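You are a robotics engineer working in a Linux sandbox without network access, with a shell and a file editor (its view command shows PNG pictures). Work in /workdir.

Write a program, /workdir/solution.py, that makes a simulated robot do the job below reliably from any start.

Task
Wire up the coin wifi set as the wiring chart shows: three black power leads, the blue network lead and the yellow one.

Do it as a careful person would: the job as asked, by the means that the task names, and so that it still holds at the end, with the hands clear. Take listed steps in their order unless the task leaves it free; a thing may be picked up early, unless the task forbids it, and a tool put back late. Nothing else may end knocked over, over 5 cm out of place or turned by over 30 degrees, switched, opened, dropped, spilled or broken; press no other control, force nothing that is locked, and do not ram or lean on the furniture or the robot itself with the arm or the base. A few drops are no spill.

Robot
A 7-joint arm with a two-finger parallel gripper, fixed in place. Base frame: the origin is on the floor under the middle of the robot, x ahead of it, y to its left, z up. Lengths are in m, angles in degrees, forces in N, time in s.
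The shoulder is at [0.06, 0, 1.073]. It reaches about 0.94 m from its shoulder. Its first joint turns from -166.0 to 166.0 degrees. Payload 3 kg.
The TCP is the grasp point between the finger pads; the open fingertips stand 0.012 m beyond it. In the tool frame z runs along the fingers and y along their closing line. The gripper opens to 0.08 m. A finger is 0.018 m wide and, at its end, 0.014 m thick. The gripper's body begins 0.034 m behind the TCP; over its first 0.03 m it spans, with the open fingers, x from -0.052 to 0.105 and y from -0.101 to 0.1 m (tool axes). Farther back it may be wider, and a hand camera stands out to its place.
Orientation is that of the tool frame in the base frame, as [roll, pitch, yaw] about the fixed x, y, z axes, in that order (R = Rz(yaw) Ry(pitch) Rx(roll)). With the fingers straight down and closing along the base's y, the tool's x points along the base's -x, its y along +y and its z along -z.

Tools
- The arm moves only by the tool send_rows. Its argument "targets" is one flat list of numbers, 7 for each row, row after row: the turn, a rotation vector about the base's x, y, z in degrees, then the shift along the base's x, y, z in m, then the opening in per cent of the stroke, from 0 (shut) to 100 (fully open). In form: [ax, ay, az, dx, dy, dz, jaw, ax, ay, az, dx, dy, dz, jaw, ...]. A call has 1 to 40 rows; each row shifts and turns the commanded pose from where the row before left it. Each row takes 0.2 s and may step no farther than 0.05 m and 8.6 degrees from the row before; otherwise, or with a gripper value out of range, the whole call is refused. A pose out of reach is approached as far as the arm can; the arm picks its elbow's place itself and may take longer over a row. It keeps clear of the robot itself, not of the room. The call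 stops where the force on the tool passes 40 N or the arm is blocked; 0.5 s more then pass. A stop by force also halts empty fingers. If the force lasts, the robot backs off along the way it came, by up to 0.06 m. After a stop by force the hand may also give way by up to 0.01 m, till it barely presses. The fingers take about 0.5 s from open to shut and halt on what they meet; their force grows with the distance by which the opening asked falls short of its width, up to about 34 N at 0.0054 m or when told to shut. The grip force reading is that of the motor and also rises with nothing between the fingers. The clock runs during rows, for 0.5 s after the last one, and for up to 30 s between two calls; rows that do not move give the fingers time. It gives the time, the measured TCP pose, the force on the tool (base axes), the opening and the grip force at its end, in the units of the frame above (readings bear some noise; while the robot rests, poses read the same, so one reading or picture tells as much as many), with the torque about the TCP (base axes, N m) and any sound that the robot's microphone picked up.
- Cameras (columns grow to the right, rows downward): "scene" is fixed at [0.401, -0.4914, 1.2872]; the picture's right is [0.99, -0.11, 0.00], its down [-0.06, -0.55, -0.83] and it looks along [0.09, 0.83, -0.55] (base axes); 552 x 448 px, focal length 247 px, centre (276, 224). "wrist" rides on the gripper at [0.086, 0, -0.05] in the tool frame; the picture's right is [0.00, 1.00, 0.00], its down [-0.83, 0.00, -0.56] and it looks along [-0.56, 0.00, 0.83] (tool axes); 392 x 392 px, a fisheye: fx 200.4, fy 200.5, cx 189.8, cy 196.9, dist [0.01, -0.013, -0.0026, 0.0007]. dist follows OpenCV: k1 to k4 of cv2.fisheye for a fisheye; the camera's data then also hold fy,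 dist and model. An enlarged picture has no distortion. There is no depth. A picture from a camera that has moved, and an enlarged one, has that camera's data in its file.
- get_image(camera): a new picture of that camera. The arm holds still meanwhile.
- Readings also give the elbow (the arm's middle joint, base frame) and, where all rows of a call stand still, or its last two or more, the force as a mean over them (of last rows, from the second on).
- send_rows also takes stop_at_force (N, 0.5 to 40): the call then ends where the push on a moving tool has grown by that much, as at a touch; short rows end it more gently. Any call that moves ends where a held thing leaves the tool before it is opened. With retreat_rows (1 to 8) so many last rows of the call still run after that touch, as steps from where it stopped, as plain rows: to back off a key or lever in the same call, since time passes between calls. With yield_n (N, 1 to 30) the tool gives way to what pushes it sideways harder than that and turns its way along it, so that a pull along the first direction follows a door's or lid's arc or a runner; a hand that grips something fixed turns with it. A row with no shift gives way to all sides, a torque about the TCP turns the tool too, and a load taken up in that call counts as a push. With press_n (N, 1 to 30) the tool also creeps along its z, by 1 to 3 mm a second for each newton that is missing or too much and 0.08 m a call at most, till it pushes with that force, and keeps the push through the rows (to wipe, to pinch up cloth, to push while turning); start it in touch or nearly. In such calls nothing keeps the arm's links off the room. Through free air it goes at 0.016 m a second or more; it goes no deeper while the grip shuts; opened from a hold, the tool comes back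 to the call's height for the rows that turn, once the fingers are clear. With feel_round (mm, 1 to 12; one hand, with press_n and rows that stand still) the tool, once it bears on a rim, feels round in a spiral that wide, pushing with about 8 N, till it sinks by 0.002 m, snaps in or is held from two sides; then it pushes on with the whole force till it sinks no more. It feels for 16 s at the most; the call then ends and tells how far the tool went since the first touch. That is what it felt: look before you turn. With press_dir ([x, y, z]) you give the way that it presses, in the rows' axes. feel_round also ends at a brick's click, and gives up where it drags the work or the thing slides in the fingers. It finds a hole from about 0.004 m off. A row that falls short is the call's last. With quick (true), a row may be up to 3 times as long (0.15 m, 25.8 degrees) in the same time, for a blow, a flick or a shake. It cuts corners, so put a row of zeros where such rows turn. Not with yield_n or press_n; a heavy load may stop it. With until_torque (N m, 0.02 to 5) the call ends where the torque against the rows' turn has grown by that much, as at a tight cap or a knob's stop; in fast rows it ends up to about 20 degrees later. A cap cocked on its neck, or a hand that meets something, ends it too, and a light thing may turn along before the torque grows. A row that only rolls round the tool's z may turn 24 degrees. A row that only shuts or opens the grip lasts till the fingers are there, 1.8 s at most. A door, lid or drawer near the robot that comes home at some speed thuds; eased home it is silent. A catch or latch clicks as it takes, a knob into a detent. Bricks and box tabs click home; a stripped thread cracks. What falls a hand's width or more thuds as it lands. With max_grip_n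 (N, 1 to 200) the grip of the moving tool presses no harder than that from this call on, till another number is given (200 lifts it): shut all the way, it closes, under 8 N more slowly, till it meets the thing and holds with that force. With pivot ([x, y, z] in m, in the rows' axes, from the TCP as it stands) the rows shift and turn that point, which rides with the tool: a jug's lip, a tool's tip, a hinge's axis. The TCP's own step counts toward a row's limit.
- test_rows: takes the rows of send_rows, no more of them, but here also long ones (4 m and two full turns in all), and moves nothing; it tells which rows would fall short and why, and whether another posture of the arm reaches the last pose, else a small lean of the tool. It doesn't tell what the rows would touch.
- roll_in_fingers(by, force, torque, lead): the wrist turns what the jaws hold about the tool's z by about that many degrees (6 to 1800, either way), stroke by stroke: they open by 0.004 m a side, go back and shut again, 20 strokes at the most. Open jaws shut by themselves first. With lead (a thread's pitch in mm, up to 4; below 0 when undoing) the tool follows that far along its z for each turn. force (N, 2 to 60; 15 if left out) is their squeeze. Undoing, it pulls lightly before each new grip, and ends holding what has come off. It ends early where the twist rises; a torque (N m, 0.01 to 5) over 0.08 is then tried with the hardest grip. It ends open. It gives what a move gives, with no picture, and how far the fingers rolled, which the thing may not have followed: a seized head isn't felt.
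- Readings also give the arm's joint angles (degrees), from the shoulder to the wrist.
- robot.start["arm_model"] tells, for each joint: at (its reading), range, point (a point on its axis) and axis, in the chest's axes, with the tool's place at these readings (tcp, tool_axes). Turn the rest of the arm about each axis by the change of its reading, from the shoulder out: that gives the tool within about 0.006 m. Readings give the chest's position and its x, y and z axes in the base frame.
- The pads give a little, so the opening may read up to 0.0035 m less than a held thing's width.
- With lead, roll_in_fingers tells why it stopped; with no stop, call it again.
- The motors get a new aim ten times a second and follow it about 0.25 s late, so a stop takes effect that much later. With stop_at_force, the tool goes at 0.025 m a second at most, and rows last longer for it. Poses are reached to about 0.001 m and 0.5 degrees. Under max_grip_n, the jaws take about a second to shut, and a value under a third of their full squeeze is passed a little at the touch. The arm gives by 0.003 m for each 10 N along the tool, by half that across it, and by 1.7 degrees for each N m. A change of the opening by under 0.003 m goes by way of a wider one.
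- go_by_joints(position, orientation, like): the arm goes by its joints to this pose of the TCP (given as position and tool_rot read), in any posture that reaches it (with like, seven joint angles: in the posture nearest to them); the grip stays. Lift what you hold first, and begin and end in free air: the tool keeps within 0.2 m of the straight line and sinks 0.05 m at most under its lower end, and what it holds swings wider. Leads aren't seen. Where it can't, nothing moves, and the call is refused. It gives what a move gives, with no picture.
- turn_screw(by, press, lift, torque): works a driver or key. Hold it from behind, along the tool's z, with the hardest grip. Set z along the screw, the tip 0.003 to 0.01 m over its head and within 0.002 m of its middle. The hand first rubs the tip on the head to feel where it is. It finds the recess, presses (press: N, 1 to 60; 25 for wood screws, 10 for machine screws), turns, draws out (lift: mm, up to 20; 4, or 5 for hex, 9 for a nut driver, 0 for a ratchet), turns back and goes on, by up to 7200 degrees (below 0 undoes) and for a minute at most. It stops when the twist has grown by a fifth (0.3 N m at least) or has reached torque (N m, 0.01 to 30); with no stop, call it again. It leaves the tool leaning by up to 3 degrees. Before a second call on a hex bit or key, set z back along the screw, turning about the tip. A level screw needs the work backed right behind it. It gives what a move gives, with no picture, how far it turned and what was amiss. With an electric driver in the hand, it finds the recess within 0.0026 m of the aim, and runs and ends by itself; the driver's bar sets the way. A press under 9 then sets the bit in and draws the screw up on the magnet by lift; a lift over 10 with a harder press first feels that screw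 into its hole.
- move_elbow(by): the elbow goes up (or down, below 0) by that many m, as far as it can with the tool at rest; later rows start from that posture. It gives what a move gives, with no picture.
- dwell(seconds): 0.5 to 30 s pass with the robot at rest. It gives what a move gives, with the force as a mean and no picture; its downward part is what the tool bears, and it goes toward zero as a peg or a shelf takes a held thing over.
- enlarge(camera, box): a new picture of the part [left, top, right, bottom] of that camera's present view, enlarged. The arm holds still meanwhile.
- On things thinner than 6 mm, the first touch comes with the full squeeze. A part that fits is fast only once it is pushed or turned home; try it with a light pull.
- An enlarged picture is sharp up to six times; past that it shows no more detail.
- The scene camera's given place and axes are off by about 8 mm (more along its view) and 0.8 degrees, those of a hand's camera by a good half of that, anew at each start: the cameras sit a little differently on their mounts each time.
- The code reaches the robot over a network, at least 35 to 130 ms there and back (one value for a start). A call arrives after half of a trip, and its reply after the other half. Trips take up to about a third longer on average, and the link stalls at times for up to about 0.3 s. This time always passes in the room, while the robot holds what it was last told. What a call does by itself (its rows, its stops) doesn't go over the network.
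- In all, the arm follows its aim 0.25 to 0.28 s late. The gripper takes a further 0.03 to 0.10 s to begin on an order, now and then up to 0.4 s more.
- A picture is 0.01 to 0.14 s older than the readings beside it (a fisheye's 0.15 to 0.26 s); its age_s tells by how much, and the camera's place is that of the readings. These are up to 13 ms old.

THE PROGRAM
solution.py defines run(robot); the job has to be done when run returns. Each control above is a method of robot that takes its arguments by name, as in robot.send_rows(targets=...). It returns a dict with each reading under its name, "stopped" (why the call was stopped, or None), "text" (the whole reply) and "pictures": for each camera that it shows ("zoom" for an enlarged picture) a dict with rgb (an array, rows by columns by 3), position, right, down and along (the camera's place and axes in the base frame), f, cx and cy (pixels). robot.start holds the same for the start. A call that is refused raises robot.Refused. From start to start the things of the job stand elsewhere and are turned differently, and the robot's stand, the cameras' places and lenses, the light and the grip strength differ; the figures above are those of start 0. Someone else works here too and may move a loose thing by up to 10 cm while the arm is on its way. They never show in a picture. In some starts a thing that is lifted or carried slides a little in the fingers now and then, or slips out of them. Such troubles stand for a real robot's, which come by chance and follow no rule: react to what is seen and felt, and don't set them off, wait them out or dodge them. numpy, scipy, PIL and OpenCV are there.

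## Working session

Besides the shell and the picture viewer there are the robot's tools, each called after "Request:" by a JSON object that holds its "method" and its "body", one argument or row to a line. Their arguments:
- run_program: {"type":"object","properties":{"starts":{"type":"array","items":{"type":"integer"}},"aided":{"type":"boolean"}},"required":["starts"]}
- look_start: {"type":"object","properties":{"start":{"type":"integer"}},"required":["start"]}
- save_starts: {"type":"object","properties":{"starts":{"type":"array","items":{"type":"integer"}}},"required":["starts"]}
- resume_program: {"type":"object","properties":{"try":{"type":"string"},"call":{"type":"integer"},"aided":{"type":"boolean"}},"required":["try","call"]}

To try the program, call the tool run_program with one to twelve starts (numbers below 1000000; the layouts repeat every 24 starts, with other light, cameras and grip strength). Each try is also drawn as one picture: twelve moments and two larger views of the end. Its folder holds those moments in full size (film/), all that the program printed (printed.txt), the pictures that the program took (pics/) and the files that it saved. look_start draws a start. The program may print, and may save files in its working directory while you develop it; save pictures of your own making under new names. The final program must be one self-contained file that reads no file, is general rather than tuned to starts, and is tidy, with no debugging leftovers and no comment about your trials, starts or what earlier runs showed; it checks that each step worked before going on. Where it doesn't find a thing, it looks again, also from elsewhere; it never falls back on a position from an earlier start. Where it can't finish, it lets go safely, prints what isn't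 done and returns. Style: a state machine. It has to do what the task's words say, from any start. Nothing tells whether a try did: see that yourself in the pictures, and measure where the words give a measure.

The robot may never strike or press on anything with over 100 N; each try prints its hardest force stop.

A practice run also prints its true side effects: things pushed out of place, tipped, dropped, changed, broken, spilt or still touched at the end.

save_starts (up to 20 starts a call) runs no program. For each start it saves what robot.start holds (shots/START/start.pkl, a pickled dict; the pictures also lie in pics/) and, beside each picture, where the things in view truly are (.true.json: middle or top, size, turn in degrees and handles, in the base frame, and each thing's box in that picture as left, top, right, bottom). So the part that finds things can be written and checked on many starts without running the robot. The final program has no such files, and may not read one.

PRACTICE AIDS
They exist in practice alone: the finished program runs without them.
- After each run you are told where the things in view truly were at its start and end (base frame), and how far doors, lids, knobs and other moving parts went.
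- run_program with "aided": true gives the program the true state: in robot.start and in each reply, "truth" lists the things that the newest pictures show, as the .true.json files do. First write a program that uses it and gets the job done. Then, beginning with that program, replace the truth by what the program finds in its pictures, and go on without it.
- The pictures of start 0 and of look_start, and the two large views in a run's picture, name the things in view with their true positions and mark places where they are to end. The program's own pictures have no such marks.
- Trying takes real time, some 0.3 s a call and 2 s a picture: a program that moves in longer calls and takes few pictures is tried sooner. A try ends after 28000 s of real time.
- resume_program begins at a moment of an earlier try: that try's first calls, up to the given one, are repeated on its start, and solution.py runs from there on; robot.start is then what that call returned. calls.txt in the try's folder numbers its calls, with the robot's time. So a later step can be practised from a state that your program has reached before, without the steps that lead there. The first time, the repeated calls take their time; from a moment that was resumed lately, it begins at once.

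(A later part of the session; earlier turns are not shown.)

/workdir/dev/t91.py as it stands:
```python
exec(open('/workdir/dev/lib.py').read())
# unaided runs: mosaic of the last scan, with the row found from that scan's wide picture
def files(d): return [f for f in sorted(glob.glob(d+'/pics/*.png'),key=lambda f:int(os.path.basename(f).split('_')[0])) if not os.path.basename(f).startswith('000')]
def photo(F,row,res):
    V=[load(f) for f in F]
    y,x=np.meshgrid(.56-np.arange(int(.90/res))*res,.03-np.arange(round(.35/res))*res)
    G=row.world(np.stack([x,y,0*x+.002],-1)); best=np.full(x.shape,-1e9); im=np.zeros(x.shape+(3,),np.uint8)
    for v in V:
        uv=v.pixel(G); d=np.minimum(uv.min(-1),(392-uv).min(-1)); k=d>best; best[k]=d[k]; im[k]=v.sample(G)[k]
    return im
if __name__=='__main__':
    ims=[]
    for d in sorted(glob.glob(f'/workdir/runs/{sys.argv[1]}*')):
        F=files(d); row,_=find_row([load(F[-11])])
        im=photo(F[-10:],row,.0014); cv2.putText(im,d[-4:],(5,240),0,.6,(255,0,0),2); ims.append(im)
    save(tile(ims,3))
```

View /workdir/v/a.png

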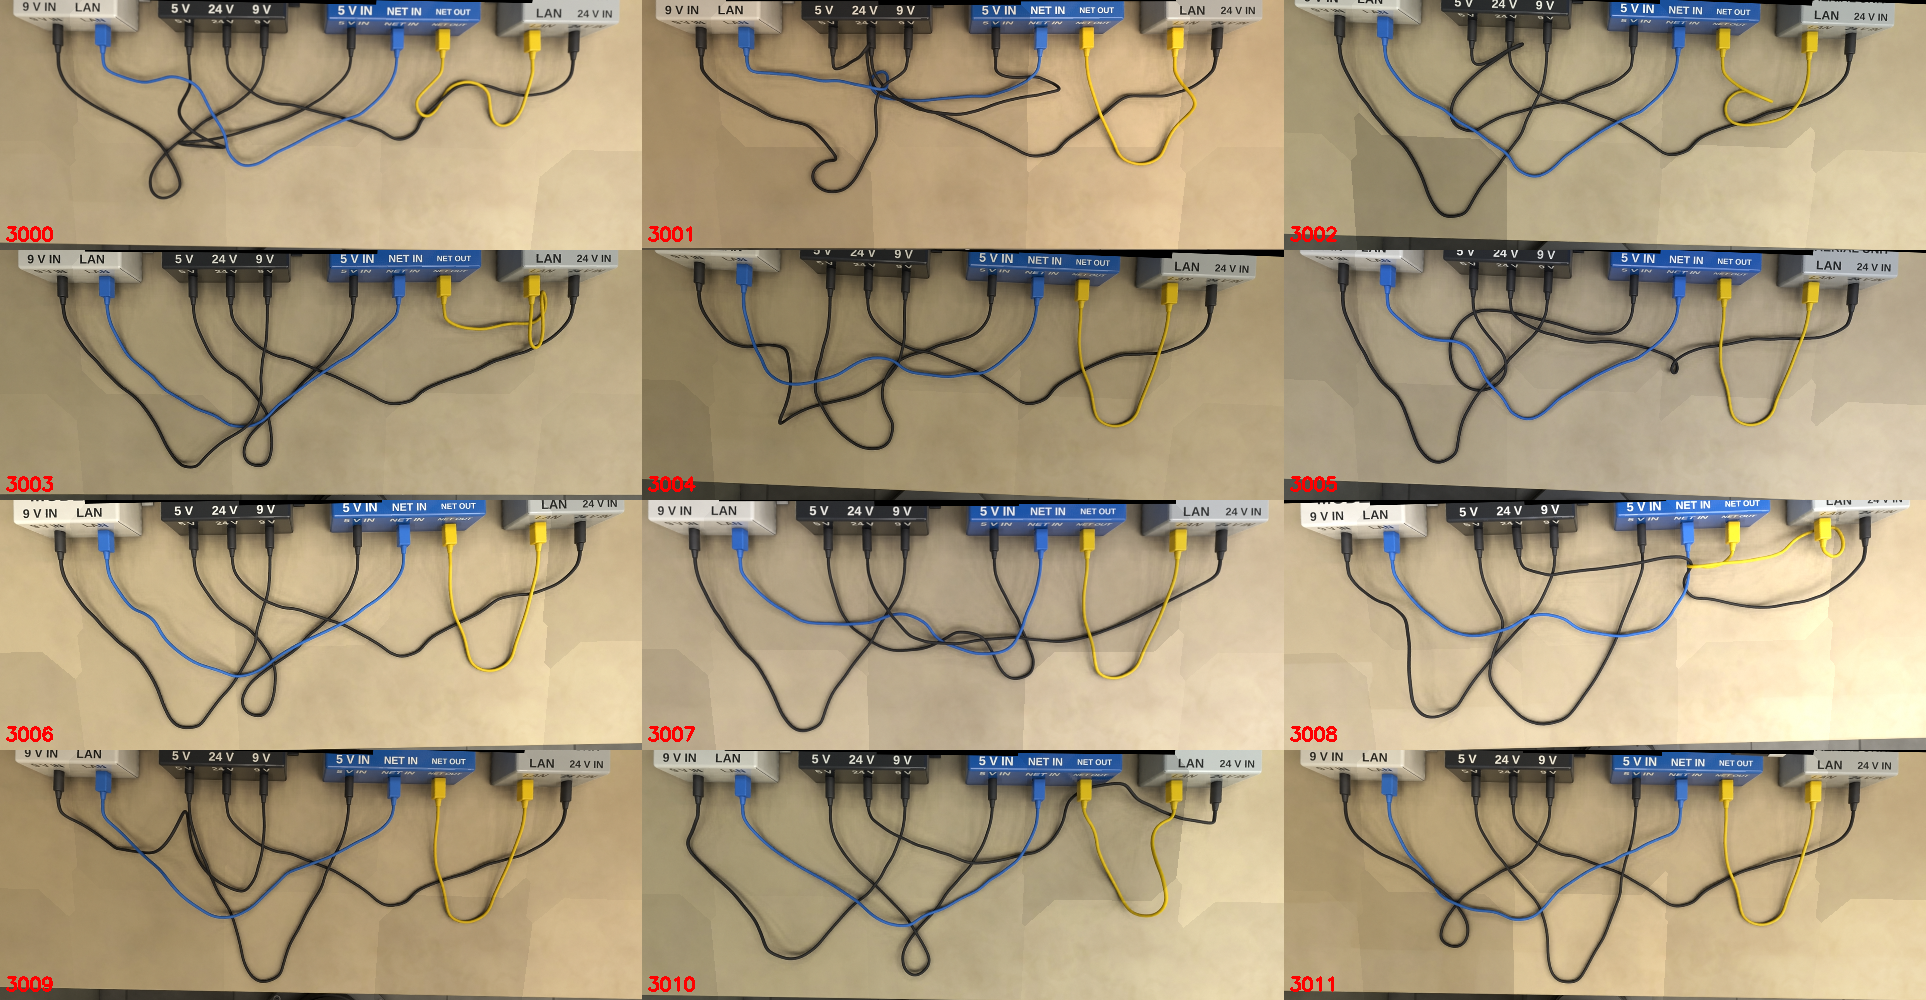

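Request:
{"method": "run_program", "body": {
  "starts": [3012,3013,3014,3015,3016,3017,3018,3019,3020,3021,3022,3023]
}}

```text
start 3012: the program ran to its end; ended at 1005 s after 778 calls; force stops 0; side effects: none; picture: runs/058_start3012/film.png
truly, at the start (base frame, m): power lead middle [0.159, 0.653, 0.742]; power plug middle [0.282, 0.549, 0.746], turned -121.0 degrees; power plug middle [0.305, 0.582, 0.746], turned -119.0 degrees; power lead middle [0.33, 0.28, 0.742]; power plug middle [0.23, 0.406, 0.746], turned 31.0 degrees; power plug middle [0.264, 0.427, 0.746], turned 31.0 degrees; power lead middle [0.018, 0.505, 0.732]; power plug middle [0.14, 0.4, 0.746], turned -120.0 degrees; power plug middle [0.161, 0.435, 0.746], turned -121.0 degrees; blue network lead middle [0.064, 0.622, 0.742]; blue network plug middle [0.177, 0.508, 0.746], turned -131.0 degrees; blue network plug middle [0.197, 0.543, 0.746], turned -123.0 degrees; yellow network lead middle [0.403, 0.387, 0.743]; yellow network plug middle [0.333, 0.476, 0.746], turned 28.0 degrees; yellow network plug middle [0.368, 0.495, 0.746], turned 28.0 degrees
truly, at the end (base frame, m): power lead middle [0.226, 0.518, 0.749]; power plug middle [0.238, 0.676, 0.766], turned -45.0 degrees; power plug middle [0.39, 0.524, 0.766], turned -45.0 degrees; power lead middle [0.376, 0.425, 0.753]; power plug middle [0.597, 0.317, 0.765], turned -46.0 degrees; power plug middle [0.273, 0.641, 0.766], turned -44.0 degrees; power lead middle [0.127, 0.622, 0.749]; power plug middle [0.114, 0.8, 0.766], turned -41.0 degrees; power plug middle [0.308, 0.605, 0.766], turned -45.0 degrees; blue network lead middle [0.215, 0.54, 0.751]; blue network plug middle [0.433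, 0.483, 0.766], turned -45.0 degrees; blue network plug middle [0.158, 0.759, 0.766], turned -45.0 degrees; yellow network lead middle [0.495, 0.362, 0.751]; yellow network plug middle [0.558, 0.358, 0.765], turned -45.0 degrees; yellow network plug middle [0.475, 0.44, 0.767], turned -45.0 degrees

start 3013: the program ran to its end; ended at 903 s after 647 calls; force stops 0; side effects: none; picture: runs/058_start3013/film.png
truly, at the start (base frame, m): power lead middle [0.25, 0.675, 0.742]; power plug middle [0.315, 0.527, 0.746], turned -149.0 degrees; power plug middle [0.35, 0.548, 0.746], turned -149.0 degrees; power lead middle [0.527, 0.338, 0.742]; power plug middle [0.367, 0.364, 0.746], turned 66.0 degrees; power plug middle [0.377, 0.38, 0.746], turned 87.0 degrees; power lead middle [0.136, 0.471, 0.742]; power plug middle [0.258, 0.365, 0.746], turned -124.0 degrees; power plug middle [0.28, 0.399, 0.746], turned -124.0 degrees; blue network lead middle [0.207, 0.57, 0.742]; blue network plug middle [0.295, 0.438, 0.746], turned -139.0 degrees; blue network plug middle [0.325, 0.464, 0.746], turned -139.0 degrees; yellow network lead middle [0.529, 0.411, 0.743]; yellow network plug middle [0.468, 0.471, 0.746], turned 24.0 degrees; yellow network plug middle [0.42, 0.47, 0.746], turned 67.0 degrees
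truly, at the end (base frame, m): power lead middle [0.38, 0.45, 0.748]; power plug middle [0.379, 0.605, 0.765], turned -45.0 degrees; power plug middle [0.531, 0.453, 0.766], turned -44.0 degrees; power lead middle [0.514, 0.35, 0.75]; power plug middle [0.415, 0.57, 0.766], turned 135.0 degrees; power plug middle [0.738, 0.246, 0.766], turned -45.0 degrees; power lead middle [0.265, 0.537, 0.75]; power plug middle [0.256, 0.729, 0.766], turned -44.0 degrees; power plug middle [0.45, 0.535, 0.766], turned -46.0 degrees; blue network lead middle [0.355, 0.481, 0.752]; blue network plug middle [0.299, 0.688, 0.766], turned -45.0 degrees; blue network plug middle [0.574, 0.412, 0.766], turned -45.0 degrees; yellow network lead middle [0.604, 0.267, 0.768]; yellow network plug middle [0.7, 0.287, 0.765], turned 135.0 degrees; yellow network plug middle [0.617, 0.37, 0.766], turned -45.0 degrees

start 3014: the program ran to its end; ended at 545 s after 460 calls; force stops 0; side effects: none; picture: runs/058_start3014/film.png
truly, at the start (base frame, m): power lead middle [0.348, 0.641, 0.743]; power plug middle [0.445, 0.512, 0.746], turned -137.0 degrees; power plug middle [0.476, 0.54, 0.746], turned -135.0 degrees; power lead middle [0.451, 0.277, 0.742]; power plug middle [0.336, 0.391, 0.746], turned 38.0 degrees; power plug middle [0.368, 0.415, 0.746], turned 38.0 degrees; power lead middle [0.116, 0.638, 0.742]; power plug middle [0.204, 0.502, 0.746], turned -140.0 degrees; power plug middle [0.235, 0.528, 0.746], turned -140.0 degrees; blue network lead middle [0.296, 0.653, 0.744]; blue network plug middle [0.318, 0.499, 0.746], turned -163.0 degrees; blue network plug middle [0.362, 0.505, 0.746], turned -159.0 degrees; yellow network lead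 middle [0.625, 0.395, 0.743]; yellow network plug middle [0.523, 0.445, 0.746], turned 53.0 degrees; yellow network plug middle [0.547, 0.477, 0.746], turned 53.0 degrees
truly, at the end (base frame, m): power lead middle [0.359, 0.526, 0.749]; power plug middle [0.379, 0.676, 0.766], turned -45.0 degrees; power plug middle [0.531, 0.524, 0.766], turned -45.0 degrees; power lead middle [0.507, 0.409, 0.749]; power plug middle [0.414, 0.641, 0.766], turned -45.0 degrees; power plug middle [0.738, 0.317, 0.765], turned -46.0 degrees; power lead middle [0.246, 0.607, 0.749]; power plug middle [0.449, 0.606, 0.766], turned -45.0 degrees; power plug middle [0.255, 0.8, 0.766], turned -45.0 degrees; blue network lead middle [0.367, 0.55, 0.755]; blue network plug middle [0.299, 0.759, 0.766], turned -45.0 degrees; blue network plug middle [0.575, 0.483, 0.766], turned -45.0 degrees; yellow network lead middle [0.588, 0.364, 0.752]; yellow network plug middle [0.7, 0.358, 0.766], turned -45.0 degrees; yellow network plug middle [0.617, 0.441, 0.766], turned -45.0 degrees

start 3015: the program ran to its end; ended at 894 s after 656 calls; force stops 0; side effects: none; picture: runs/058_start3015/film.png
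truly, at the start (base frame, m): power lead middle [0.249, 0.595, 0.742]; power plug middle [0.357, 0.475, 0.746], turned -131.0 degrees; power plug middle [0.383, 0.505, 0.746], turned -131.0 degrees; power lead middle [0.45, 0.298, 0.742]; power plug middle [0.311, 0.356, 0.746], turned 81.0 degrees; power plug middle [0.318, 0.395, 0.746], turned 81.0 degrees; power lead middle [-0.01, 0.568, 0.743]; power plug middle [0.101, 0.454, 0.746], turned -130.0 degrees; power plug middle [0.126, 0.481, 0.746], turned -116.0 degrees; blue network lead middle [0.019, 0.622, 0.743]; blue network plug middle [0.155, 0.544, 0.746], turned -122.0 degrees; blue network plug middle [0.173, 0.579, 0.746], turned -108.0 degrees; yellow network lead middle [0.506, 0.362, 0.743]; yellow network plug middle [0.396, 0.391, 0.746], turned 65.0 degrees; yellow network plug middle [0.413, 0.427, 0.746], turned 65.0 degrees
truly, at the end (base frame, m): power lead middle [0.282, 0.467, 0.747]; power plug middle [0.273, 0.641, 0.765], turned -45.0 degrees; power plug middle [0.425, 0.489, 0.765], turned -45.0 degrees; power lead middle [0.417, 0.391, 0.755]; power plug middle [0.632, 0.282, 0.765], turned -47.0 degrees; power plug middle [0.308, 0.605, 0.766], turned -44.0 degrees; power lead middle [0.158, 0.568, 0.749]; power plug middle [0.343, 0.57, 0.766], turned -45.0 degrees; power plug middle [0.149, 0.765, 0.766], turned -45.0 degrees; blue network lead middle [0.239, 0.513, 0.751]; blue network plug middle [0.469, 0.448, 0.765], turned -45.0 degrees; blue network plug middle [0.193, 0.723, 0.766], turned -45.0 degrees; yellow network lead middle [0.475, 0.291, 0.759]; yellow network plug middle [0.511, 0.405, 0.766], turned -45.0 degrees; yellow network plug middle [0.593, 0.323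, 0.766], turned -48.0 degrees

start 3016: the program ran to its end; ended at 595 s after 492 calls; force stops 1, the hardest at 40 N; side effects: none; picture: runs/058_start3016/film.png
truly, at the start (base frame, m): power lead middle [0.136, 0.722, 0.742]; power plug middle [0.196, 0.572, 0.746], turned -151.0 degrees; power plug middle [0.231, 0.592, 0.746], turned -151.0 degrees; power lead middle [0.458, 0.218, 0.742]; power plug middle [0.352, 0.34, 0.746], turned 34.0 degrees; power plug middle [0.385, 0.362, 0.746], turned 34.0 degrees; power lead middle [0.174, 0.547, 0.745]; power plug middle [0.308, 0.46, 0.746], turned -114.0 degrees; power plug middle [0.324, 0.497, 0.746], turned -114.0 degrees; blue network lead middle [0.08, 0.563, 0.742]; blue network plug middle [0.207, 0.468, 0.746], turned -119.0 degrees; blue network plug middle [0.227, 0.503, 0.746], turned -119.0 degrees; yellow network lead middle [0.481, 0.318, 0.743]; yellow network plug middle [0.417, 0.412, 0.746], turned 24.0 degrees; yellow network plug middle [0.453, 0.429, 0.746], turned 24.0 degrees
truly, at the end (base frame, m): power lead middle [0.168, 0.608, 0.749]; power plug middle [0.343, 0.57, 0.766], turned -45.0 degrees; power plug middle [0.149, 0.764, 0.766], turned -45.0 degrees; power lead middle [0.401, 0.373, 0.75]; power plug middle [0.308, 0.605, 0.766], turned -45.0 degrees; power plug middle [0.632, 0.282, 0.765], turned -46.0 degrees; power lead middle [0.218, 0.507, 0.749]; power plug middle [0.425, 0.489, 0.766], turned -45.0 degrees; power plug middle [0.273, 0.641, 0.765], turned -45.0 degrees; blue network lead middle [0.249, 0.503, 0.752]; blue network plug middle [0.469, 0.448, 0.767], turned -45.0 degrees; blue network plug middle [0.193, 0.723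, 0.766], turned -45.0 degrees; yellow network lead middle [0.474, 0.29, 0.751]; yellow network plug middle [0.511, 0.405, 0.766], turned -45.0 degrees; yellow network plug middle [0.594, 0.322, 0.766], turned -45.0 degrees

start 3017: the program ran to its end; ended at 937 s after 723 calls; force stops 0; side effects: none; picture: runs/058_start3017/film.png
truly, at the start (base frame, m): power lead middle [0.211, 0.665, 0.742]; power plug middle [0.355, 0.59, 0.746], turned -110.0 degrees; power plug middle [0.369, 0.628, 0.746], turned -110.0 degrees; power lead middle [0.569, 0.346, 0.743]; power plug middle [0.407, 0.386, 0.746], turned 65.0 degrees; power plug middle [0.43, 0.414, 0.746], turned 77.0 degrees; power lead middle [0.12, 0.601, 0.742]; power plug middle [0.232, 0.484, 0.746], turned -129.0 degrees; power plug middle [0.257, 0.515, 0.746], turned -129.0 degrees; blue network lead middle [0.321, 0.631, 0.746]; blue network plug middle [0.353, 0.478, 0.746], turned -158.0 degrees; blue network plug middle [0.391, 0.493, 0.746], turned -158.0 degrees; yellow network lead middle [0.56, 0.378, 0.745]; yellow network plug middle [0.48, 0.454, 0.746], turned 32.0 degrees; yellow network plug middle [0.507, 0.481, 0.746], turned 34.0 degrees
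truly, at the end (base frame, m): power lead middle [0.385, 0.517, 0.749]; power plug middle [0.379, 0.676, 0.766], turned -45.0 degrees; power plug middle [0.53, 0.524, 0.766], turned -46.0 degrees; power lead middle [0.509, 0.409, 0.752]; power plug middle [0.738, 0.317, 0.766], turned 134.0 degrees; power plug middle [0.414, 0.641, 0.766], turned 136.0 degrees; power lead middle [0.248, 0.602, 0.75]; power plug middle [0.448, 0.606, 0.766], turned -48.0 degrees; power plug middle [0.255, 0.8, 0.766], turned -45.0 degrees; blue network lead middle [0.369, 0.561, 0.756]; blue network plug middle [0.299, 0.759, 0.766], turned -45.0 degrees; blue network plug middle [0.575, 0.483, 0.765], turned -45.0 degrees; yellow network lead middle [0.584, 0.321, 0.752]; yellow network plug middle [0.617, 0.441, 0.767], turned -45.0 degrees; yellow network plug middle [0.7, 0.358, 0.766], turned -45.0 degrees

start 3018: the program ran to its end; ended at 872 s after 660 calls; force stops 0; side effects: none; picture: runs/058_start3018/film.png
truly, at the start (base frame, m): power lead middle [0.201, 0.643, 0.742]; power plug middle [0.283, 0.504, 0.746], turned -142.0 degrees; power plug middle [0.314, 0.528, 0.746], turned -142.0 degrees; power lead middle [0.426, 0.261, 0.742]; power plug middle [0.306, 0.37, 0.746], turned 41.0 degrees; power plug middle [0.336, 0.396, 0.746], turned 41.0 degrees; power lead middle [0.123, 0.534, 0.743]; power plug middle [0.199, 0.391, 0.746], turned -146.0 degrees; power plug middle [0.228, 0.414, 0.746], turned -138.0 degrees; blue network lead middle [0.087, 0.625, 0.743]; blue network plug middle [0.193, 0.511, 0.746], turned -130.0 degrees; blue network plug middle [0.221, 0.536, 0.746], turned -131.0 degrees; yellow network lead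 middle [0.484, 0.365, 0.743]; yellow network plug middle [0.381, 0.414, 0.746], turned 55.0 degrees; yellow network plug middle [0.405, 0.446, 0.746], turned 55.0 degrees
truly, at the end (base frame, m): power lead middle [0.128, 0.633, 0.752]; power plug middle [0.308, 0.606, 0.766], turned -46.0 degrees; power plug middle [0.114, 0.8, 0.766], turned -45.0 degrees; power lead middle [0.367, 0.41, 0.749]; power plug middle [0.273, 0.64, 0.766], turned -43.0 degrees; power plug middle [0.597, 0.317, 0.766], turned -46.0 degrees; power lead middle [0.2, 0.504, 0.748]; power plug middle [0.39, 0.524, 0.766], turned -45.0 degrees; power plug middle [0.238, 0.676, 0.766], turned -44.0 degrees; blue network lead middle [0.234, 0.528, 0.753]; blue network plug middle [0.158, 0.757, 0.766], turned -42.0 degrees; blue network plug middle [0.433, 0.483, 0.766], turned -45.0 degrees; yellow network lead middle [0.439, 0.325, 0.752]; yellow network plug middle [0.476, 0.441, 0.766], turned -45.0 degrees; yellow network plug middle [0.559, 0.358, 0.766], turned -45.0 degrees

start 3019: the program ran to its end; ended at 658 s after 541 calls; force stops 0; side effects: none; picture: runs/058_start3019/film.png
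truly, at the start (base frame, m): power lead middle [0.205, 0.652, 0.743]; power plug middle [0.282, 0.515, 0.746], turned -148.0 degrees; power plug middle [0.317, 0.537, 0.746], turned -148.0 degrees; power lead middle [0.457, 0.309, 0.742]; power plug middle [0.298, 0.338, 0.746], turned 73.0 degrees; power plug middle [0.31, 0.376, 0.746], turned 73.0 degrees; power lead middle [-0.025, 0.589, 0.742]; power plug middle [0.095, 0.481, 0.746], turned -125.0 degrees; power plug middle [0.118, 0.514, 0.746], turned -125.0 degrees; blue network lead middle [0.147, 0.611, 0.742]; blue network plug middle [0.197, 0.46, 0.746], turned -154.0 degrees; blue network plug middle [0.233, 0.478, 0.746], turned -154.0 degrees; yellow network lead middle [0.494, 0.388, 0.743]; yellow network plug middle [0.393, 0.432, 0.746], turned 64.0 degrees; yellow network plug middle [0.411, 0.468, 0.746], turned 64.0 degrees
truly, at the end (base frame, m): power lead middle [0.256, 0.484, 0.749]; power plug middle [0.273, 0.641, 0.766], turned -45.0 degrees; power plug middle [0.425, 0.489, 0.766], turned -46.0 degrees; power lead middle [0.415, 0.377, 0.754]; power plug middle [0.309, 0.605, 0.766], turned 135.0 degrees; power plug middle [0.632, 0.282, 0.766], turned -45.0 degrees; power lead middle [0.14, 0.571, 0.748]; power plug middle [0.344, 0.57, 0.766], turned -45.0 degrees; power plug middle [0.149, 0.764, 0.766], turned -45.0 degrees; blue network lead middle [0.253, 0.507, 0.751]; blue network plug middle [0.469, 0.448, 0.766], turned -45.0 degrees; blue network plug middle [0.193, 0.723, 0.766], turned -45.0 degrees; yellow network lead middle [0.473, 0.29, 0.754]; yellow network plug middle [0.511, 0.405, 0.767], turned -45.0 degrees; yellow network plug middle [0.594, 0.323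, 0.766], turned -45.0 degrees

start 3020: the program ran to its end; ended at 719 s after 535 calls; force stops 0; side effects: none; picture: runs/058_start3020/film.png
truly, at the start (base frame, m): power lead middle [0.18, 0.665, 0.742]; power plug middle [0.271, 0.539, 0.746], turned -149.0 degrees; power plug middle [0.306, 0.56, 0.746], turned -149.0 degrees; power lead middle [0.408, 0.215, 0.742]; power plug middle [0.331, 0.357, 0.746], turned 21.0 degrees; power plug middle [0.368, 0.372, 0.746], turned 21.0 degrees; power lead middle [0.124, 0.508, 0.742]; power plug middle [0.214, 0.393, 0.746], turned -160.0 degrees; power plug middle [0.252, 0.407, 0.746], turned -160.0 degrees; blue network lead middle [0.115, 0.646, 0.742]; blue network plug middle [0.174, 0.51, 0.746], turned -168.0 degrees; blue network plug middle [0.213, 0.518, 0.746], turned -168.0 degrees; yellow network lead middle [0.444, 0.417, 0.743]; yellow network plug middle [0.336, 0.453, 0.746], turned 61.0 degrees; yellow network plug middle [0.356, 0.488, 0.746], turned 61.0 degrees
truly, at the end (base frame, m): power lead middle [0.167, 0.603, 0.75]; power plug middle [0.149, 0.764, 0.765], turned -44.0 degrees; power plug middle [0.344, 0.57, 0.766], turned -46.0 degrees; power lead middle [0.401, 0.374, 0.749]; power plug middle [0.308, 0.605, 0.765], turned -45.0 degrees; power plug middle [0.632, 0.282, 0.766], turned -45.0 degrees; power lead middle [0.242, 0.463, 0.75]; power plug middle [0.426, 0.488, 0.767], turned -42.0 degrees; power plug middle [0.273, 0.641, 0.766], turned -46.0 degrees; blue network lead middle [0.259, 0.519, 0.755]; blue network plug middle [0.469, 0.448, 0.766], turned -45.0 degrees; blue network plug middle [0.193, 0.723, 0.766], turned -43.0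 degrees; yellow network lead middle [0.471, 0.304, 0.773]; yellow network plug middle [0.594, 0.322, 0.766], turned 135.0 degrees; yellow network plug middle [0.51, 0.405, 0.766], turned -48.0 degrees

start 3021: the program ran to its end; ended at 557 s after 490 calls; force stops 0; side effects: none; picture: runs/058_start3021/film.png
truly, at the start (base frame, m): power lead middle [0.272, 0.558, 0.742]; power plug middle [0.381, 0.438, 0.746], turned -130.0 degrees; power plug middle [0.407, 0.469, 0.746], turned -130.0 degrees; power lead middle [0.394, 0.157, 0.742]; power plug middle [0.298, 0.287, 0.746], turned 29.0 degrees; power plug middle [0.333, 0.306, 0.746], turned 29.0 degrees; power lead middle [0.047, 0.498, 0.742]; power plug middle [0.162, 0.385, 0.746], turned -127.0 degrees; power plug middle [0.187, 0.417, 0.746], turned -127.0 degrees; blue network lead middle [0.152, 0.598, 0.742]; blue network plug middle [0.23, 0.461, 0.746], turned -143.0 degrees; blue network plug middle [0.262, 0.485, 0.746], turned -143.0 degrees; yellow network lead middle [0.531, 0.236, 0.743]; yellow network plug middle [0.429, 0.287, 0.746], turned 53.0 degrees; yellow network plug middle [0.453, 0.319, 0.746], turned 53.0 degrees
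truly, at the end (base frame, m): power lead middle [0.353, 0.486, 0.758]; power plug middle [0.344, 0.57, 0.766], turned -45.0 degrees; power plug middle [0.496, 0.418, 0.766], turned -45.0 degrees; power lead middle [0.47, 0.302, 0.751]; power plug middle [0.379, 0.535, 0.766], turned -44.0 degrees; power plug middle [0.703, 0.211, 0.766], turned -46.0 degrees; power lead middle [0.215, 0.495, 0.749]; power plug middle [0.414, 0.5, 0.766], turned -45.0 degrees; power plug middle [0.22, 0.694, 0.766], turned -45.0 degrees; blue network lead middle [0.321, 0.431, 0.751]; blue network plug middle [0.539, 0.377, 0.766], turned -45.0 degrees; blue network plug middle [0.263, 0.653, 0.765], turned -44.0 degrees; yellow network lead middle [0.553, 0.225, 0.751]; yellow network plug middle [0.665, 0.252, 0.766], turned -45.0 degrees; yellow network plug middle [0.582, 0.335, 0.766], turned -45.0 degrees

start 3022: the program ran to its end; ended at 1151 s after 735 calls; force stops 1, the hardest at 40 N; side effects: none; picture: runs/058_start3022/film.png
truly, at the start (base frame, m): power lead middle [0.559, 0.49, 0.742]; power plug middle [0.529, 0.341, 0.746], turned 158.0 degrees; power plug middle [0.566, 0.326, 0.746], turned 158.0 degrees; power lead middle [0.487, 0.011, 0.743]; power plug middle [0.385, 0.137, 0.746], turned 20.0 degrees; power plug middle [0.426, 0.158, 0.746], turned 41.0 degrees; power lead middle [0.332, 0.455, 0.742]; power plug middle [0.344, 0.294, 0.746], turned -168.0 degrees; power plug middle [0.383, 0.302, 0.746], turned -168.0 degrees; blue network lead middle [0.495, 0.359, 0.742]; blue network plug middle [0.536, 0.215, 0.746], turned -173.0 degrees; blue network plug middle [0.576, 0.22, 0.746], turned -173.0 degrees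; yellow network lead middle [0.469, 0.12, 0.743]; yellow network plug middle [0.442, 0.231, 0.746], turned 3.0 degrees; yellow network plug middle [0.482, 0.232, 0.746], turned 2.0 degrees
truly, at the end (base frame, m): power lead middle [0.531, 0.241, 0.752]; power plug middle [0.596, 0.36, 0.765], turned -91.0 degrees; power plug middle [0.596, 0.145, 0.765], turned 90.0 degrees; power lead middle [0.516, 0.072, 0.759]; power plug middle [0.596, -0.148, 0.766], turned -91.0 degrees; power plug middle [0.596, 0.31, 0.766], turned -90.0 degrees; power lead middle [0.47, 0.397, 0.75]; power plug middle [0.596, 0.535, 0.766], turned -90.0 degrees; power plug middle [0.596, 0.26, 0.766], turned -90.0 degrees; blue network lead middle [0.481, 0.292, 0.752]; blue network plug middle [0.598, 0.475, 0.766], turned 90.0 degrees; blue network plug middle [0.598, 0.085, 0.765], turned 90.0 degrees; yellow network lead middle [0.49, -0.022, 0.754]; yellow network plug middle [0.598, 0.025, 0.766], turned -90.0 degrees; yellow network plug middle [0.597, -0.091, 0.765], turned -93.0 degrees

start 3023: the program ran to its end; ended at 1313 s after 954 calls; force stops 1, the hardest at 40 N; side effects: none; picture: runs/058_start3023/film.png
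truly, at the start (base frame, m): power lead middle [0.358, 0.589, 0.742]; power lead middle [0.48, 0.216, 0.741]; power plug middle [0.435, 0.371, 0.746], turned 9.0 degrees; power lead middle [0.178, 0.503, 0.742]; power plug middle [0.297, 0.394, 0.746], turned -125.0 degrees; power plug middle [0.32, 0.427, 0.746], turned -125.0 degrees; blue network lead middle [0.146, 0.64, 0.742]; blue network plug middle [0.275, 0.548, 0.746], turned -118.0 degrees; blue network plug middle [0.294, 0.584, 0.746], turned -118.0 degrees; yellow network lead middle [0.526, 0.452, 0.743]; yellow network plug middle [0.412, 0.45, 0.746], turned 81.0 degrees; yellow network plug middle [0.418, 0.489, 0.746], turned 81.0 degrees
truly, at the end (base frame, m): power lead middle [0.429, 0.54, 0.753]; power plug middle [0.567, 0.489, 0.766], turned -45.0 degrees; power plug middle [0.414, 0.641, 0.766], turned -45.0 degrees; power lead middle [0.543, 0.376, 0.748]; power plug middle [0.45, 0.605, 0.767], turned -45.0 degrees; power plug middle [0.773, 0.282, 0.766], turned -46.0 degrees; power lead middle [0.298, 0.569, 0.75]; power plug middle [0.291, 0.764, 0.766], turned -45.0 degrees; power plug middle [0.485, 0.57, 0.766], turned -45.0 degrees; blue network lead middle [0.414, 0.494, 0.765]; blue network plug middle [0.61, 0.447, 0.766], turned 135.0 degrees; blue network plug middle [0.334, 0.723, 0.766], turned -45.0 degrees; yellow network lead middle [0.609, 0.301, 0.758]; yellow network plug middle [0.653, 0.405, 0.766], turned 135.0 degrees; yellow network plug middle [0.735, 0.322, 0.767], turned 135.0 degrees
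```

```bash
cd /workdir && python3 dev/t91.py 058; for d in runs/058_start*; do echo $d $(cat $d/printed.txt | head -3); done; ls runs/058_start3016; head -c 1500 runs/058_start3016/calls.txt; echo; grep -n -i "stop\b\|force" runs/058_start3016/calls.txt | grep -v stop_at_force | head
```

```text
runs/058_start3012
runs/058_start3013
runs/058_start3014
runs/058_start3015
runs/058_start3016
runs/058_start3017
runs/058_start3018
runs/058_start3019
runs/058_start3020
runs/058_start3021
runs/058_start3022
runs/058_start3023
calls.txt
film
film.png
pics
printed.txt
solution.py
1 0.8 s send_rows
2 3.5 s send_rows
3 4.6 s dwell
4 4.7 s get_image
5 7.6 s send_rows
6 8.7 s dwell
7 8.8 s get_image
8 8.9 s enlarge
9 9.0 s enlarge
10 11.1 s send_rows
11 12.2 s dwell
12 12.3 s get_image
13 12.4 s enlarge
14 15.4 s send_rows
15 16.5 s dwell
16 16.6 s get_image
17 16.7 s enlarge
18 19.0 s send_rows
19 20.1 s dwell
20 20.2 s get_image
21 20.3 s enlarge
22 20.4 s enlarge
23 22.5 s send_rows
24 23.6 s dwell
25 23.7 s get_image
26 23.8 s enlarge
27 26.4 s send_rows
28 27.5 s dwell
29 27.6 s get_image
30 27.7 s enlarge
31 27.8 s enlarge
32 31.0 s send_rows
33 32.1 s dwell
34 32.2 s get_image
35 32.3 s enlarge
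36 32.4 s enlarge
37 32.5 s enlarge
38 32.6 s enlarge
39 32.7 s enlarge
40 32.8 s enlarge
41 32.9 s enlarge
42 33.0 s enlarge
43 33.1 s enlarge
44 33.2 s enlarge
45 43.6 s send_rows
46 44.7 s dwell
47 44.8 s get_image
48 44.9 s enlarge
49 47.0 s send_rows
50 48.2 s send_rows
51 49.0 s send_rows
52 49.9 s send_rows
53 50.7 s send_rows
54 53.7 s send_rows
55 54.5 s send_rows
56 55.3 s send_rows
57 56.9 s send_rows
58 57.9 s send_rows
59 59.1 s send_rows
60 63.3 s send_rows
61 65.1 s send_rows
62 65.9 s send_rows
63 66.7 s send_rows
64 67.5 s send_rows
65 68.3 s send_rows
66 72.7 s send_rows
67 74.3 s send_rows
68 76.5 s send_rows
69 77.7 s send_rows
70 79.1 s send_rows
71 80.5 s send_rows
72 83.9 s send_rows
73 85.3 s go_by_joints
74 86.4 s dwell
75 86.5 s get_image
76 86.6 s enlarge
77 86.7 s enlarge
78 86.8 s enlarge
79 86.9 s enlarge
80 87.0 s enlarge
81 87
```

View /workdir/v/a.png

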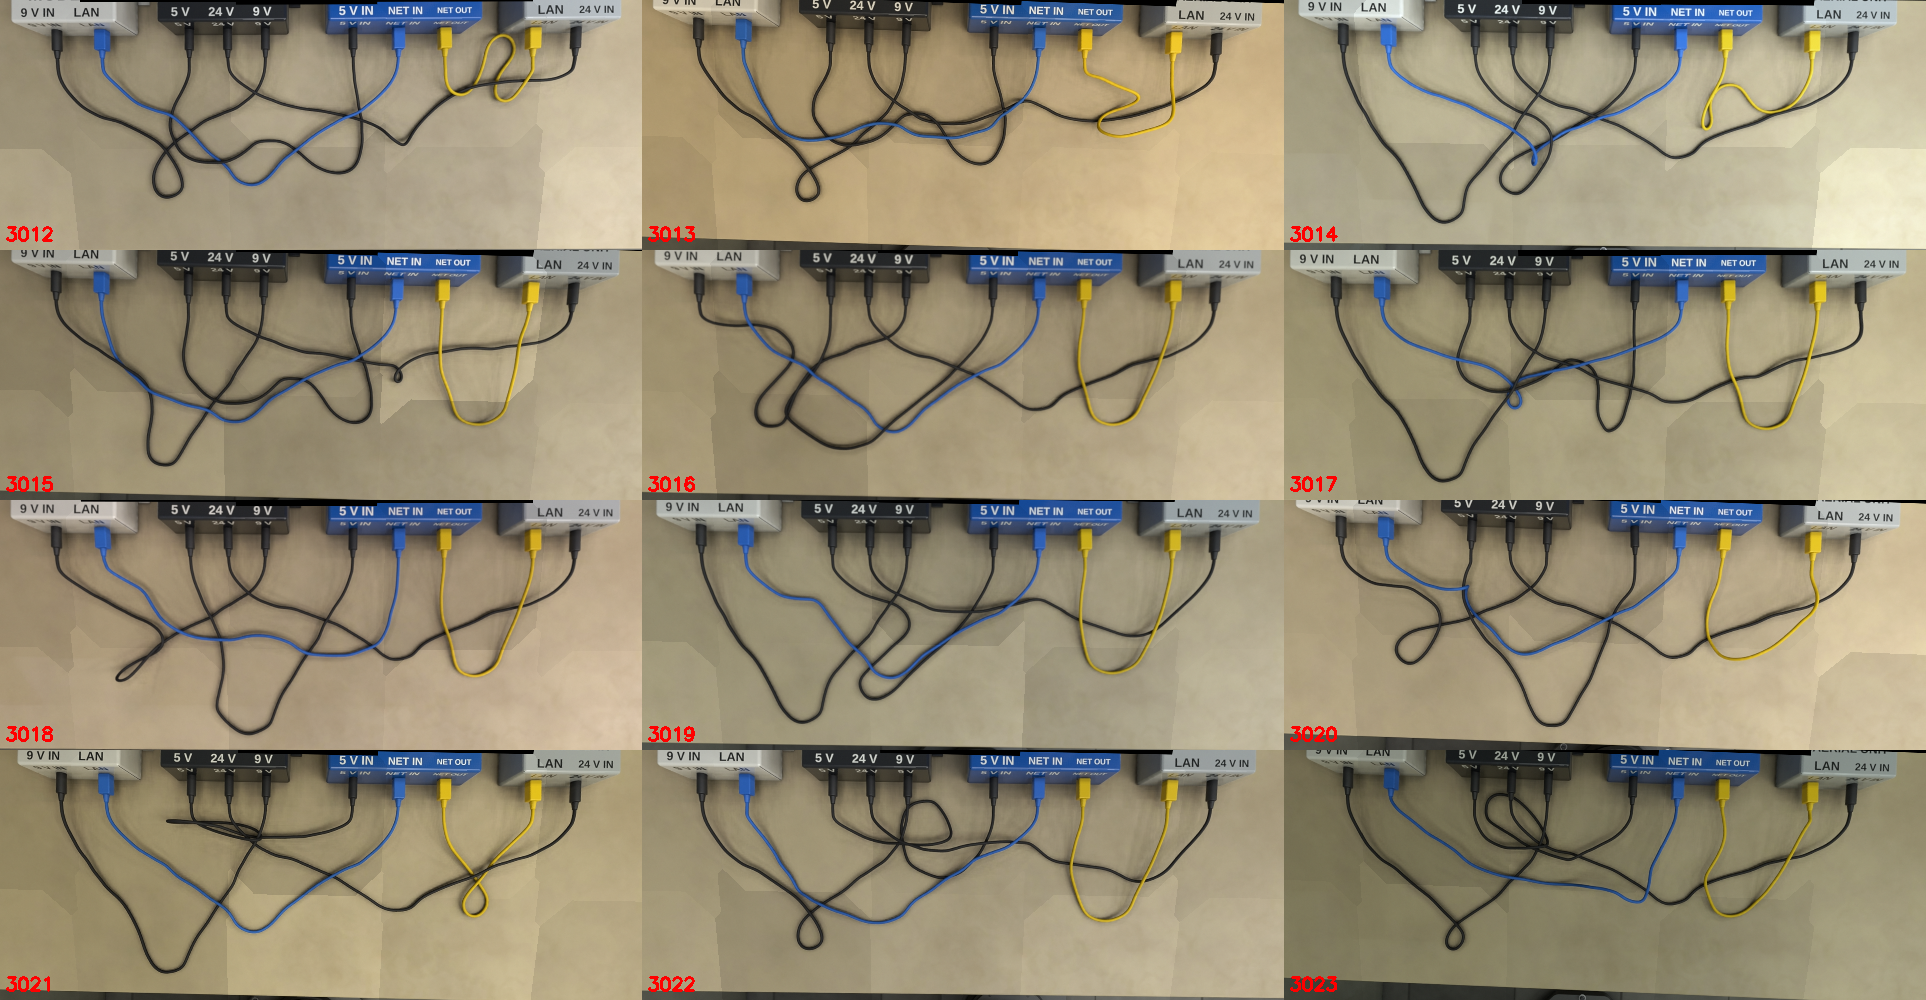

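```bash
cd /workdir && cat src/c_arm.py && cat dev/p_run.py
```

```text
# ---------------------------------------------------------------- the arm

CAMERA = np.array([0.086, 0.0, -0.05])      # in the tool frame
SHOULDER = np.array([0.06, 0.0, 1.073])
WRIST = 0.207, 0.088                        # from the TCP back along the fingers, and from there towards the shoulder
SPAN = 0.706                                # from the shoulder to the wrist, with the elbow still a little bent
STROKE = 0.08


class Arm:
    """Moves the hand to poses given as a place and (yaw, pitch, roll) in its frame, and takes pictures."""

    def __init__(self, robot):
        self.robot, self.mount, self.opening, self.heard = robot, np.zeros(6), STROKE, ""
        self.frame, self.angles = Frame(np.zeros(3), 0), np.zeros(3)
        self.note(robot.start)

    def note(self, reply):
        self.reply, self.gap, self.stopped = reply, reply["finger_gap"], reply.get("stopped")
        self.heard += str(reply.get("heard", ""))
        self.work_in(self.frame)

    def work_in(self, frame):
        self.frame, self.p = frame, frame.local(self.reply["position"])
        self.R = frame.R.T @ Rot.from_euler("xyz", self.reply["tool_rot"], degrees=True).as_matrix()
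        self.force = np.array(self.reply.get("mean force", self.reply["contact_force"])) @ frame.R
        yaw, roll, pitch = Rot.from_matrix(self.R @ np.diag([-1.0, 1.0, -1.0])).as_euler("ZXY", degrees=True)
        self.angles = np.array([self.angles[0] + wrap(yaw - self.angles[0]), -pitch, roll])

    def wrist_middle(self, p):
        """The yaw in the middle of those that the hand can take at p."""
        return bearing(self.frame.world([p[0], p[1], 0]) - SHOULDER) + 33 - self.frame.yaw

    def wrist_yaw(self, p, yaw):
        """The turn count of yaw that lies within the wrist's range at p."""
        return self.wrist_middle(p) + wrap(yaw - self.wrist_middle(p))

    def strain(self, p, yaw):
        """From 0 to 1: how near yaw is to the end of the wrist's range at p."""
        return ramp(abs(wrap(yaw - self.wrist_middle(p))), 150, 180)

    def reaches(self, p, angles, more=0.0):
        along = hand_axes(*angles)[:, 2]
        out = p - WRIST[0] * along - self.frame.local(SHOULDER)
        return np.linalg.norm(out - WRIST[1] * unit(out - (out @ along) * along)) < SPAN + more

    def relax(self):
        """Bring the elbow and wrist back, in free air, if a far turn of the hand has swung them aside."""
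        if abs(self.reply["joint angles"][2]) > 20 or abs(self.reply["joint angles"][4]) > 90:
            way = bearing(self.frame.world(self.p) - SHOULDER)
            like = [way, 0, 0, 100, 0, 100, wrap(way - self.angles[0] - self.frame.yaw)]
            try:
                self.note(self.robot.go_by_joints(position=self.reply["position"], orientation=self.reply["tool_rot"], like=like))
            except self.robot.Refused:
                pass

    def rows(self, stops, step=0.035, spin=7.5):
        """Rows that lead through the stops, each a place and its angles, without ever stretching the arm out."""
        p, angles, out = self.p, self.angles, []
        for q, b in stops:
            q, b = np.array(q, float), angles if b is None else np.array(b, float)
            while not self.reaches(q, b, 0.009):
                q += 0.002 * unit(self.frame.local(SHOULDER) - q)
            n = int(np.ceil(max(np.linalg.norm(q - p) / step, np.linalg.norm(b - angles) / spin, 1)))
            axes = [hand_axes(*a) for a in np.linspace(angles, b, n + 1)]
            out += [np.r_[Rot.from_matrix(R1 @ R0.T).as_rotvec(degrees=True), (q - p) / n]
                    for R0, R1 in zip(axes, axes[1:])]
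            p, angles = q, b
        return out

    def targets(self, rows):
        rows = (np.reshape(rows, (-1, 2, 3)) @ self.frame.R.T).reshape(-1, 6)
        return np.c_[rows, np.full(len(rows), self.opening * 100 / STROKE)]

    def can_follow(self, stops):
        """Whether the joints allow this way from where the hand is."""
        return "would fall short" not in self.robot.test_rows(targets=self.targets(self.rows(stops, 0.1, 15)).ravel().tolist())

    def send(self, rows, **options):
        """Run rows; False if they were stopped or fell short."""
        rows = self.targets(rows)
        for k in range(0, len(rows), 20):
            aim = self.p + rows[k:k + 20, 3:6].sum(0) @ self.frame.R
            self.note(self.robot.send_rows(targets=rows[k:k + 20].ravel().tolist(), **options))
            if self.stopped or np.linalg.norm(aim - self.p) > 0.015:
                return False
        return True

    def move(self, p, angles=None, step=0.035, spin=7.5, **options):
        return self.send(self.rows([(p, angles)], step, spin), **options)

    def settle(self, p, angles, tolerance=0.0005):
        """Take out what is left of the error after a move."""
        for _ in range(4):
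            if np.linalg.norm(p - self.p) < tolerance and abs(angles - self.angles).max() < 0.6:
                break
            if not self.move(p, angles, step=0.004):
                return False
        return True

    def press(self, way, force, rows, **options):
        """Creep along way until the hand pushes with that force."""
        return self.send(np.zeros((rows, 6)), press_n=force, press_dir=(self.frame.R @ way).tolist(), **options)

    def grip(self, opening, force=200):
        self.opening = opening
        self.send(np.zeros((2, 6)), max_grip_n=force)

    def rest(self, seconds=0.5):
        self.note(self.robot.dwell(seconds=seconds))

    def look(self):
        self.rest()
        return View(self.robot.get_image(camera="wrist")["pictures"]["wrist"], self.mount)

    def zoom(self, wide, points):
        """An enlarged picture of the smallest square of the wide view that holds the points."""
        def window(rays):
            q = unit(rays).reshape(-1, 3) @ wide.R
            q = q[:, :2] / np.maximum(q[:, 2:], 0.2)
            return np.r_[(q.min(0) + q.max(0)) / 2, np.ptp(q, axis=0).max()]

        points, corners = self.frame.world(points), np.array([[-1, -1], [1, -1], [-1, 1], [1, 1]])
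        wanted, middle = window(points - wide.p), wide.pixel(points).reshape(-1, 2).mean(0)
        q = least_squares(lambda q: window(wide.ray(q[:2] + q[2] * corners)) - wanted, np.r_[middle, 15]).x
        size = np.array(wide.rgb.shape[1::-1])
        box = np.round(q[:2].clip(10, size - 10) + max(q[2], 10) * corners[[0, 3]]).clip(0, size)
        return View(self.robot.enlarge(camera="wrist", box=box.astype(int).ravel().tolist())["pictures"]["zoom"], self.mount)


import pickle, time, traceback
import ctypes
_c = ctypes.CDLL('libc.so.6'); _c.mallopt(-3, 32 << 20); _c.mallopt(-1, 1 << 30); cv2.setNumThreads(1)
LOG = open('log.txt', 'w')
np.set_printoptions(precision=1, suppress=True, linewidth=170)
def log(*a): print(*a, file=LOG, flush=True)
def mm(p): return np.round(np.asarray(p) * 1000, 1)
def pl(p): return p and f"{p.colour[:3]}({p.p[0]*1000:.0f},{p.p[1]*1000:.0f},{p.yaw:.0f}|{p.score:.2f})"
LAID = []; _pl = plan_landing
def plan_landing(*a): LAID.append(_pl(*a)); return LAID[-1]
class Spy:
    def __init__(self, robot):
        self.r, self.n, self.pics, self.start, self.Refused, self.truth, self.job = robot, 0, 0, robot.start, robot.Refused, robot.start.get('truth'), None
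    def __getattr__(self, name):
        def call(**k):
            before = self.job and np.array(self.job.arm.reply['position']); out = getattr(self.r, name)(**k); self.n += 1
            if name == 'test_rows': log('      ', 'TEST', 'every row is in reach' in out)
            elif name in ('get_image', 'enlarge'):
                self.pics += 1
                if name == 'get_image': self.truth = out.get('truth')
            elif self.job and name == 'send_rows' and not out.get('stopped') and 'press_n' not in k and np.linalg.norm(before + np.reshape(k['targets'], (-1, 7))[:, 3:6].sum(0) - out['position']) > .008:
                log('      ', self.n, 'short', mm(self.job.arm.frame.local(out['position'])), out['tool_rot'], out['joint angles'], out['text'][:200].replace('\n', ' '))
            elif self.job and (out.get('stopped') or out.get('heard') or len(k) > 1):
                f = self.job.arm.frame
                log('      ', self.n, name[:4], {a: b for a, b in k.items() if a not in ('targets', 'press_dir')}, mm(f.local(out['position'])), 'F', np.array(out['contact_force']) @ f.R, out['finger_gap'], str(out.get('stopped') or '')[:90], out.get('heard', ''))
            return out
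        return call
_shed = Job.shed
def shed(job, end): _shed(job, end); log('      SHED', end, mm(job.arm.p), job.arm.angles)
Job.shed = shed
def run(robot):
    spy = Spy(robot); job = spy.job = Job(spy); arm = job.arm; state = job.find_devices; rec = []; t0 = time.time()
    if 'resume' in globals(): state = resume(job) or state
    while state:
        name = state.__name__
        try: state = state()
        except Exception: log(traceback.format_exc()); print('CRASH', name); break
        f = arm.frame; T = [t for t in spy.truth or [] if 'plug' in t['name']]
        note = ''
        if name == 'survey': note = f'{f.o.tolist()} {f.yaw} {arm.mount.tolist()}'
        if name == 'sort_out':
            note = ' '.join(map(pl, job.loose)) + f' | in {list(job.plugged)} margin {np.sort(job.pairing.cost)[1]:.1f}'
            if T:
                def near(p): return min(range(len(T)), key=lambda i: np.linalg.norm(f.local(T[i]['centre']) - p.p))
                bad = [pl(p) for p in job.loose if np.linalg.norm(f.local(T[near(p)]['centre']) - p.p) > .008]
                if bad: note += f' FALSE {bad}'
                if len(T) == 10 and any(p.colour == 'black' for p in job.loose):
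                    if any(a and b and near(a) ^ 1 != near(b) for a, b in job.pairing.pairs()): note += ' MISPAIRED'
                side = [mm(f.local(t['centre'])[:2]).tolist() for t in T if 'net' in t['name'] and t['tilt'] > 86 and t['foot_top_z'][1] - t['foot_top_z'][0] > .0145 and t['centre'][2] < .75]
                if side: note += f' SIDE {side}'
                odd = [(mm(f.local(t['centre'])).tolist(), t['tilt']) for t in T if not -.002 < f.local(t['centre'])[2] < .009 and f.local(t['centre'])[0] < -.016]
                if odd: note += f' RAISED {odd}'
            if len(job.loose) + len(job.plugged) < 10: note += ' MISSING'
            rec.append(dict(pics=spy.pics, call=spy.n, truth=spy.truth, o=f.o, yaw=f.yaw, mount=arm.mount, plugged={s: p.colour for s, p in job.plugged.items()}))
            pickle.dump(rec, open('rec.pkl', 'wb'))
        if name in ('make_way', 'approach'):
            g = job.step.grasp; note = f'{pl(job.step.plug)} -> {job.step.socket} cost {g.cost:.1f} {"BACK" * g.backwards} {f'PITCH {g.angles[1]:.0f} ' * int(g.angles[1] > 0)}roll {g.angles[2]:.0f} z {g.p[2]*1000:.1f}'
        if name == 'pinch': g = job.step.grasp; note = f'{pl(job.step.plug)} s {np.linalg.norm(job.step.line - g.p[:2], axis=1).argmin() * 3 - 48} at {mm(g.p[:2])} gap {arm.gap}'
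        if name in ('straighten', 'bend', 'lay_aside', 'put_down'): note = f'at {mm(arm.p)} {arm.angles}'
        if name == 'hoist': note = f'landing {pl(job.step.landing)}'
        if name in ('shift', 'lay_down'): note = f'to {pl(LAID[-1]) if LAID else None} at {mm(arm.p[:2])}'
        if name == 'scan' and job.doubtful: note = str(job.doubtful)
        if name == 'take': note = f'gap {arm.gap} held {None if job.held is None else mm(job.held)}'
        if name == 'carry' and state == job.insert and T:
            w = arm.look(); arm.zoom(w, arm.p + box_edges(-.032, .032, -.01, .01, 0.006, .012) @ arm.R.T)
            T = [t for t in spy.truth if 'plug' in t['name']]
            t = min(T, key=lambda t: np.linalg.norm(f.local(t['centre']) - arm.p)); globals().get('TILT', [0])[0] = t['tilt']; note = f"true held {mm(f.local(t['centre']) - arm.p)} tilt {t['tilt']} pic {spy.pics} j {arm.reply['joint angles']}"
        if name == 'sort_out' and len(rec) > 39 and len(rec[-40]['plugged']) >= len(job.plugged): print('STUCK'); state = None
        if (name, state and state.__name__) not in (('choose', 'make_way'), ('scan', 'sort_out'), ('choose', 'pinch'), ('uncover', 'choose')): log(spy.n, f"{arm.reply['clock']:.0f}s/{time.time()-t0:.0f}", name, '>', state and state.__name__, note)
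    print('plugged', len(job.plugged), 'tries', list(job.tries.values()))
```

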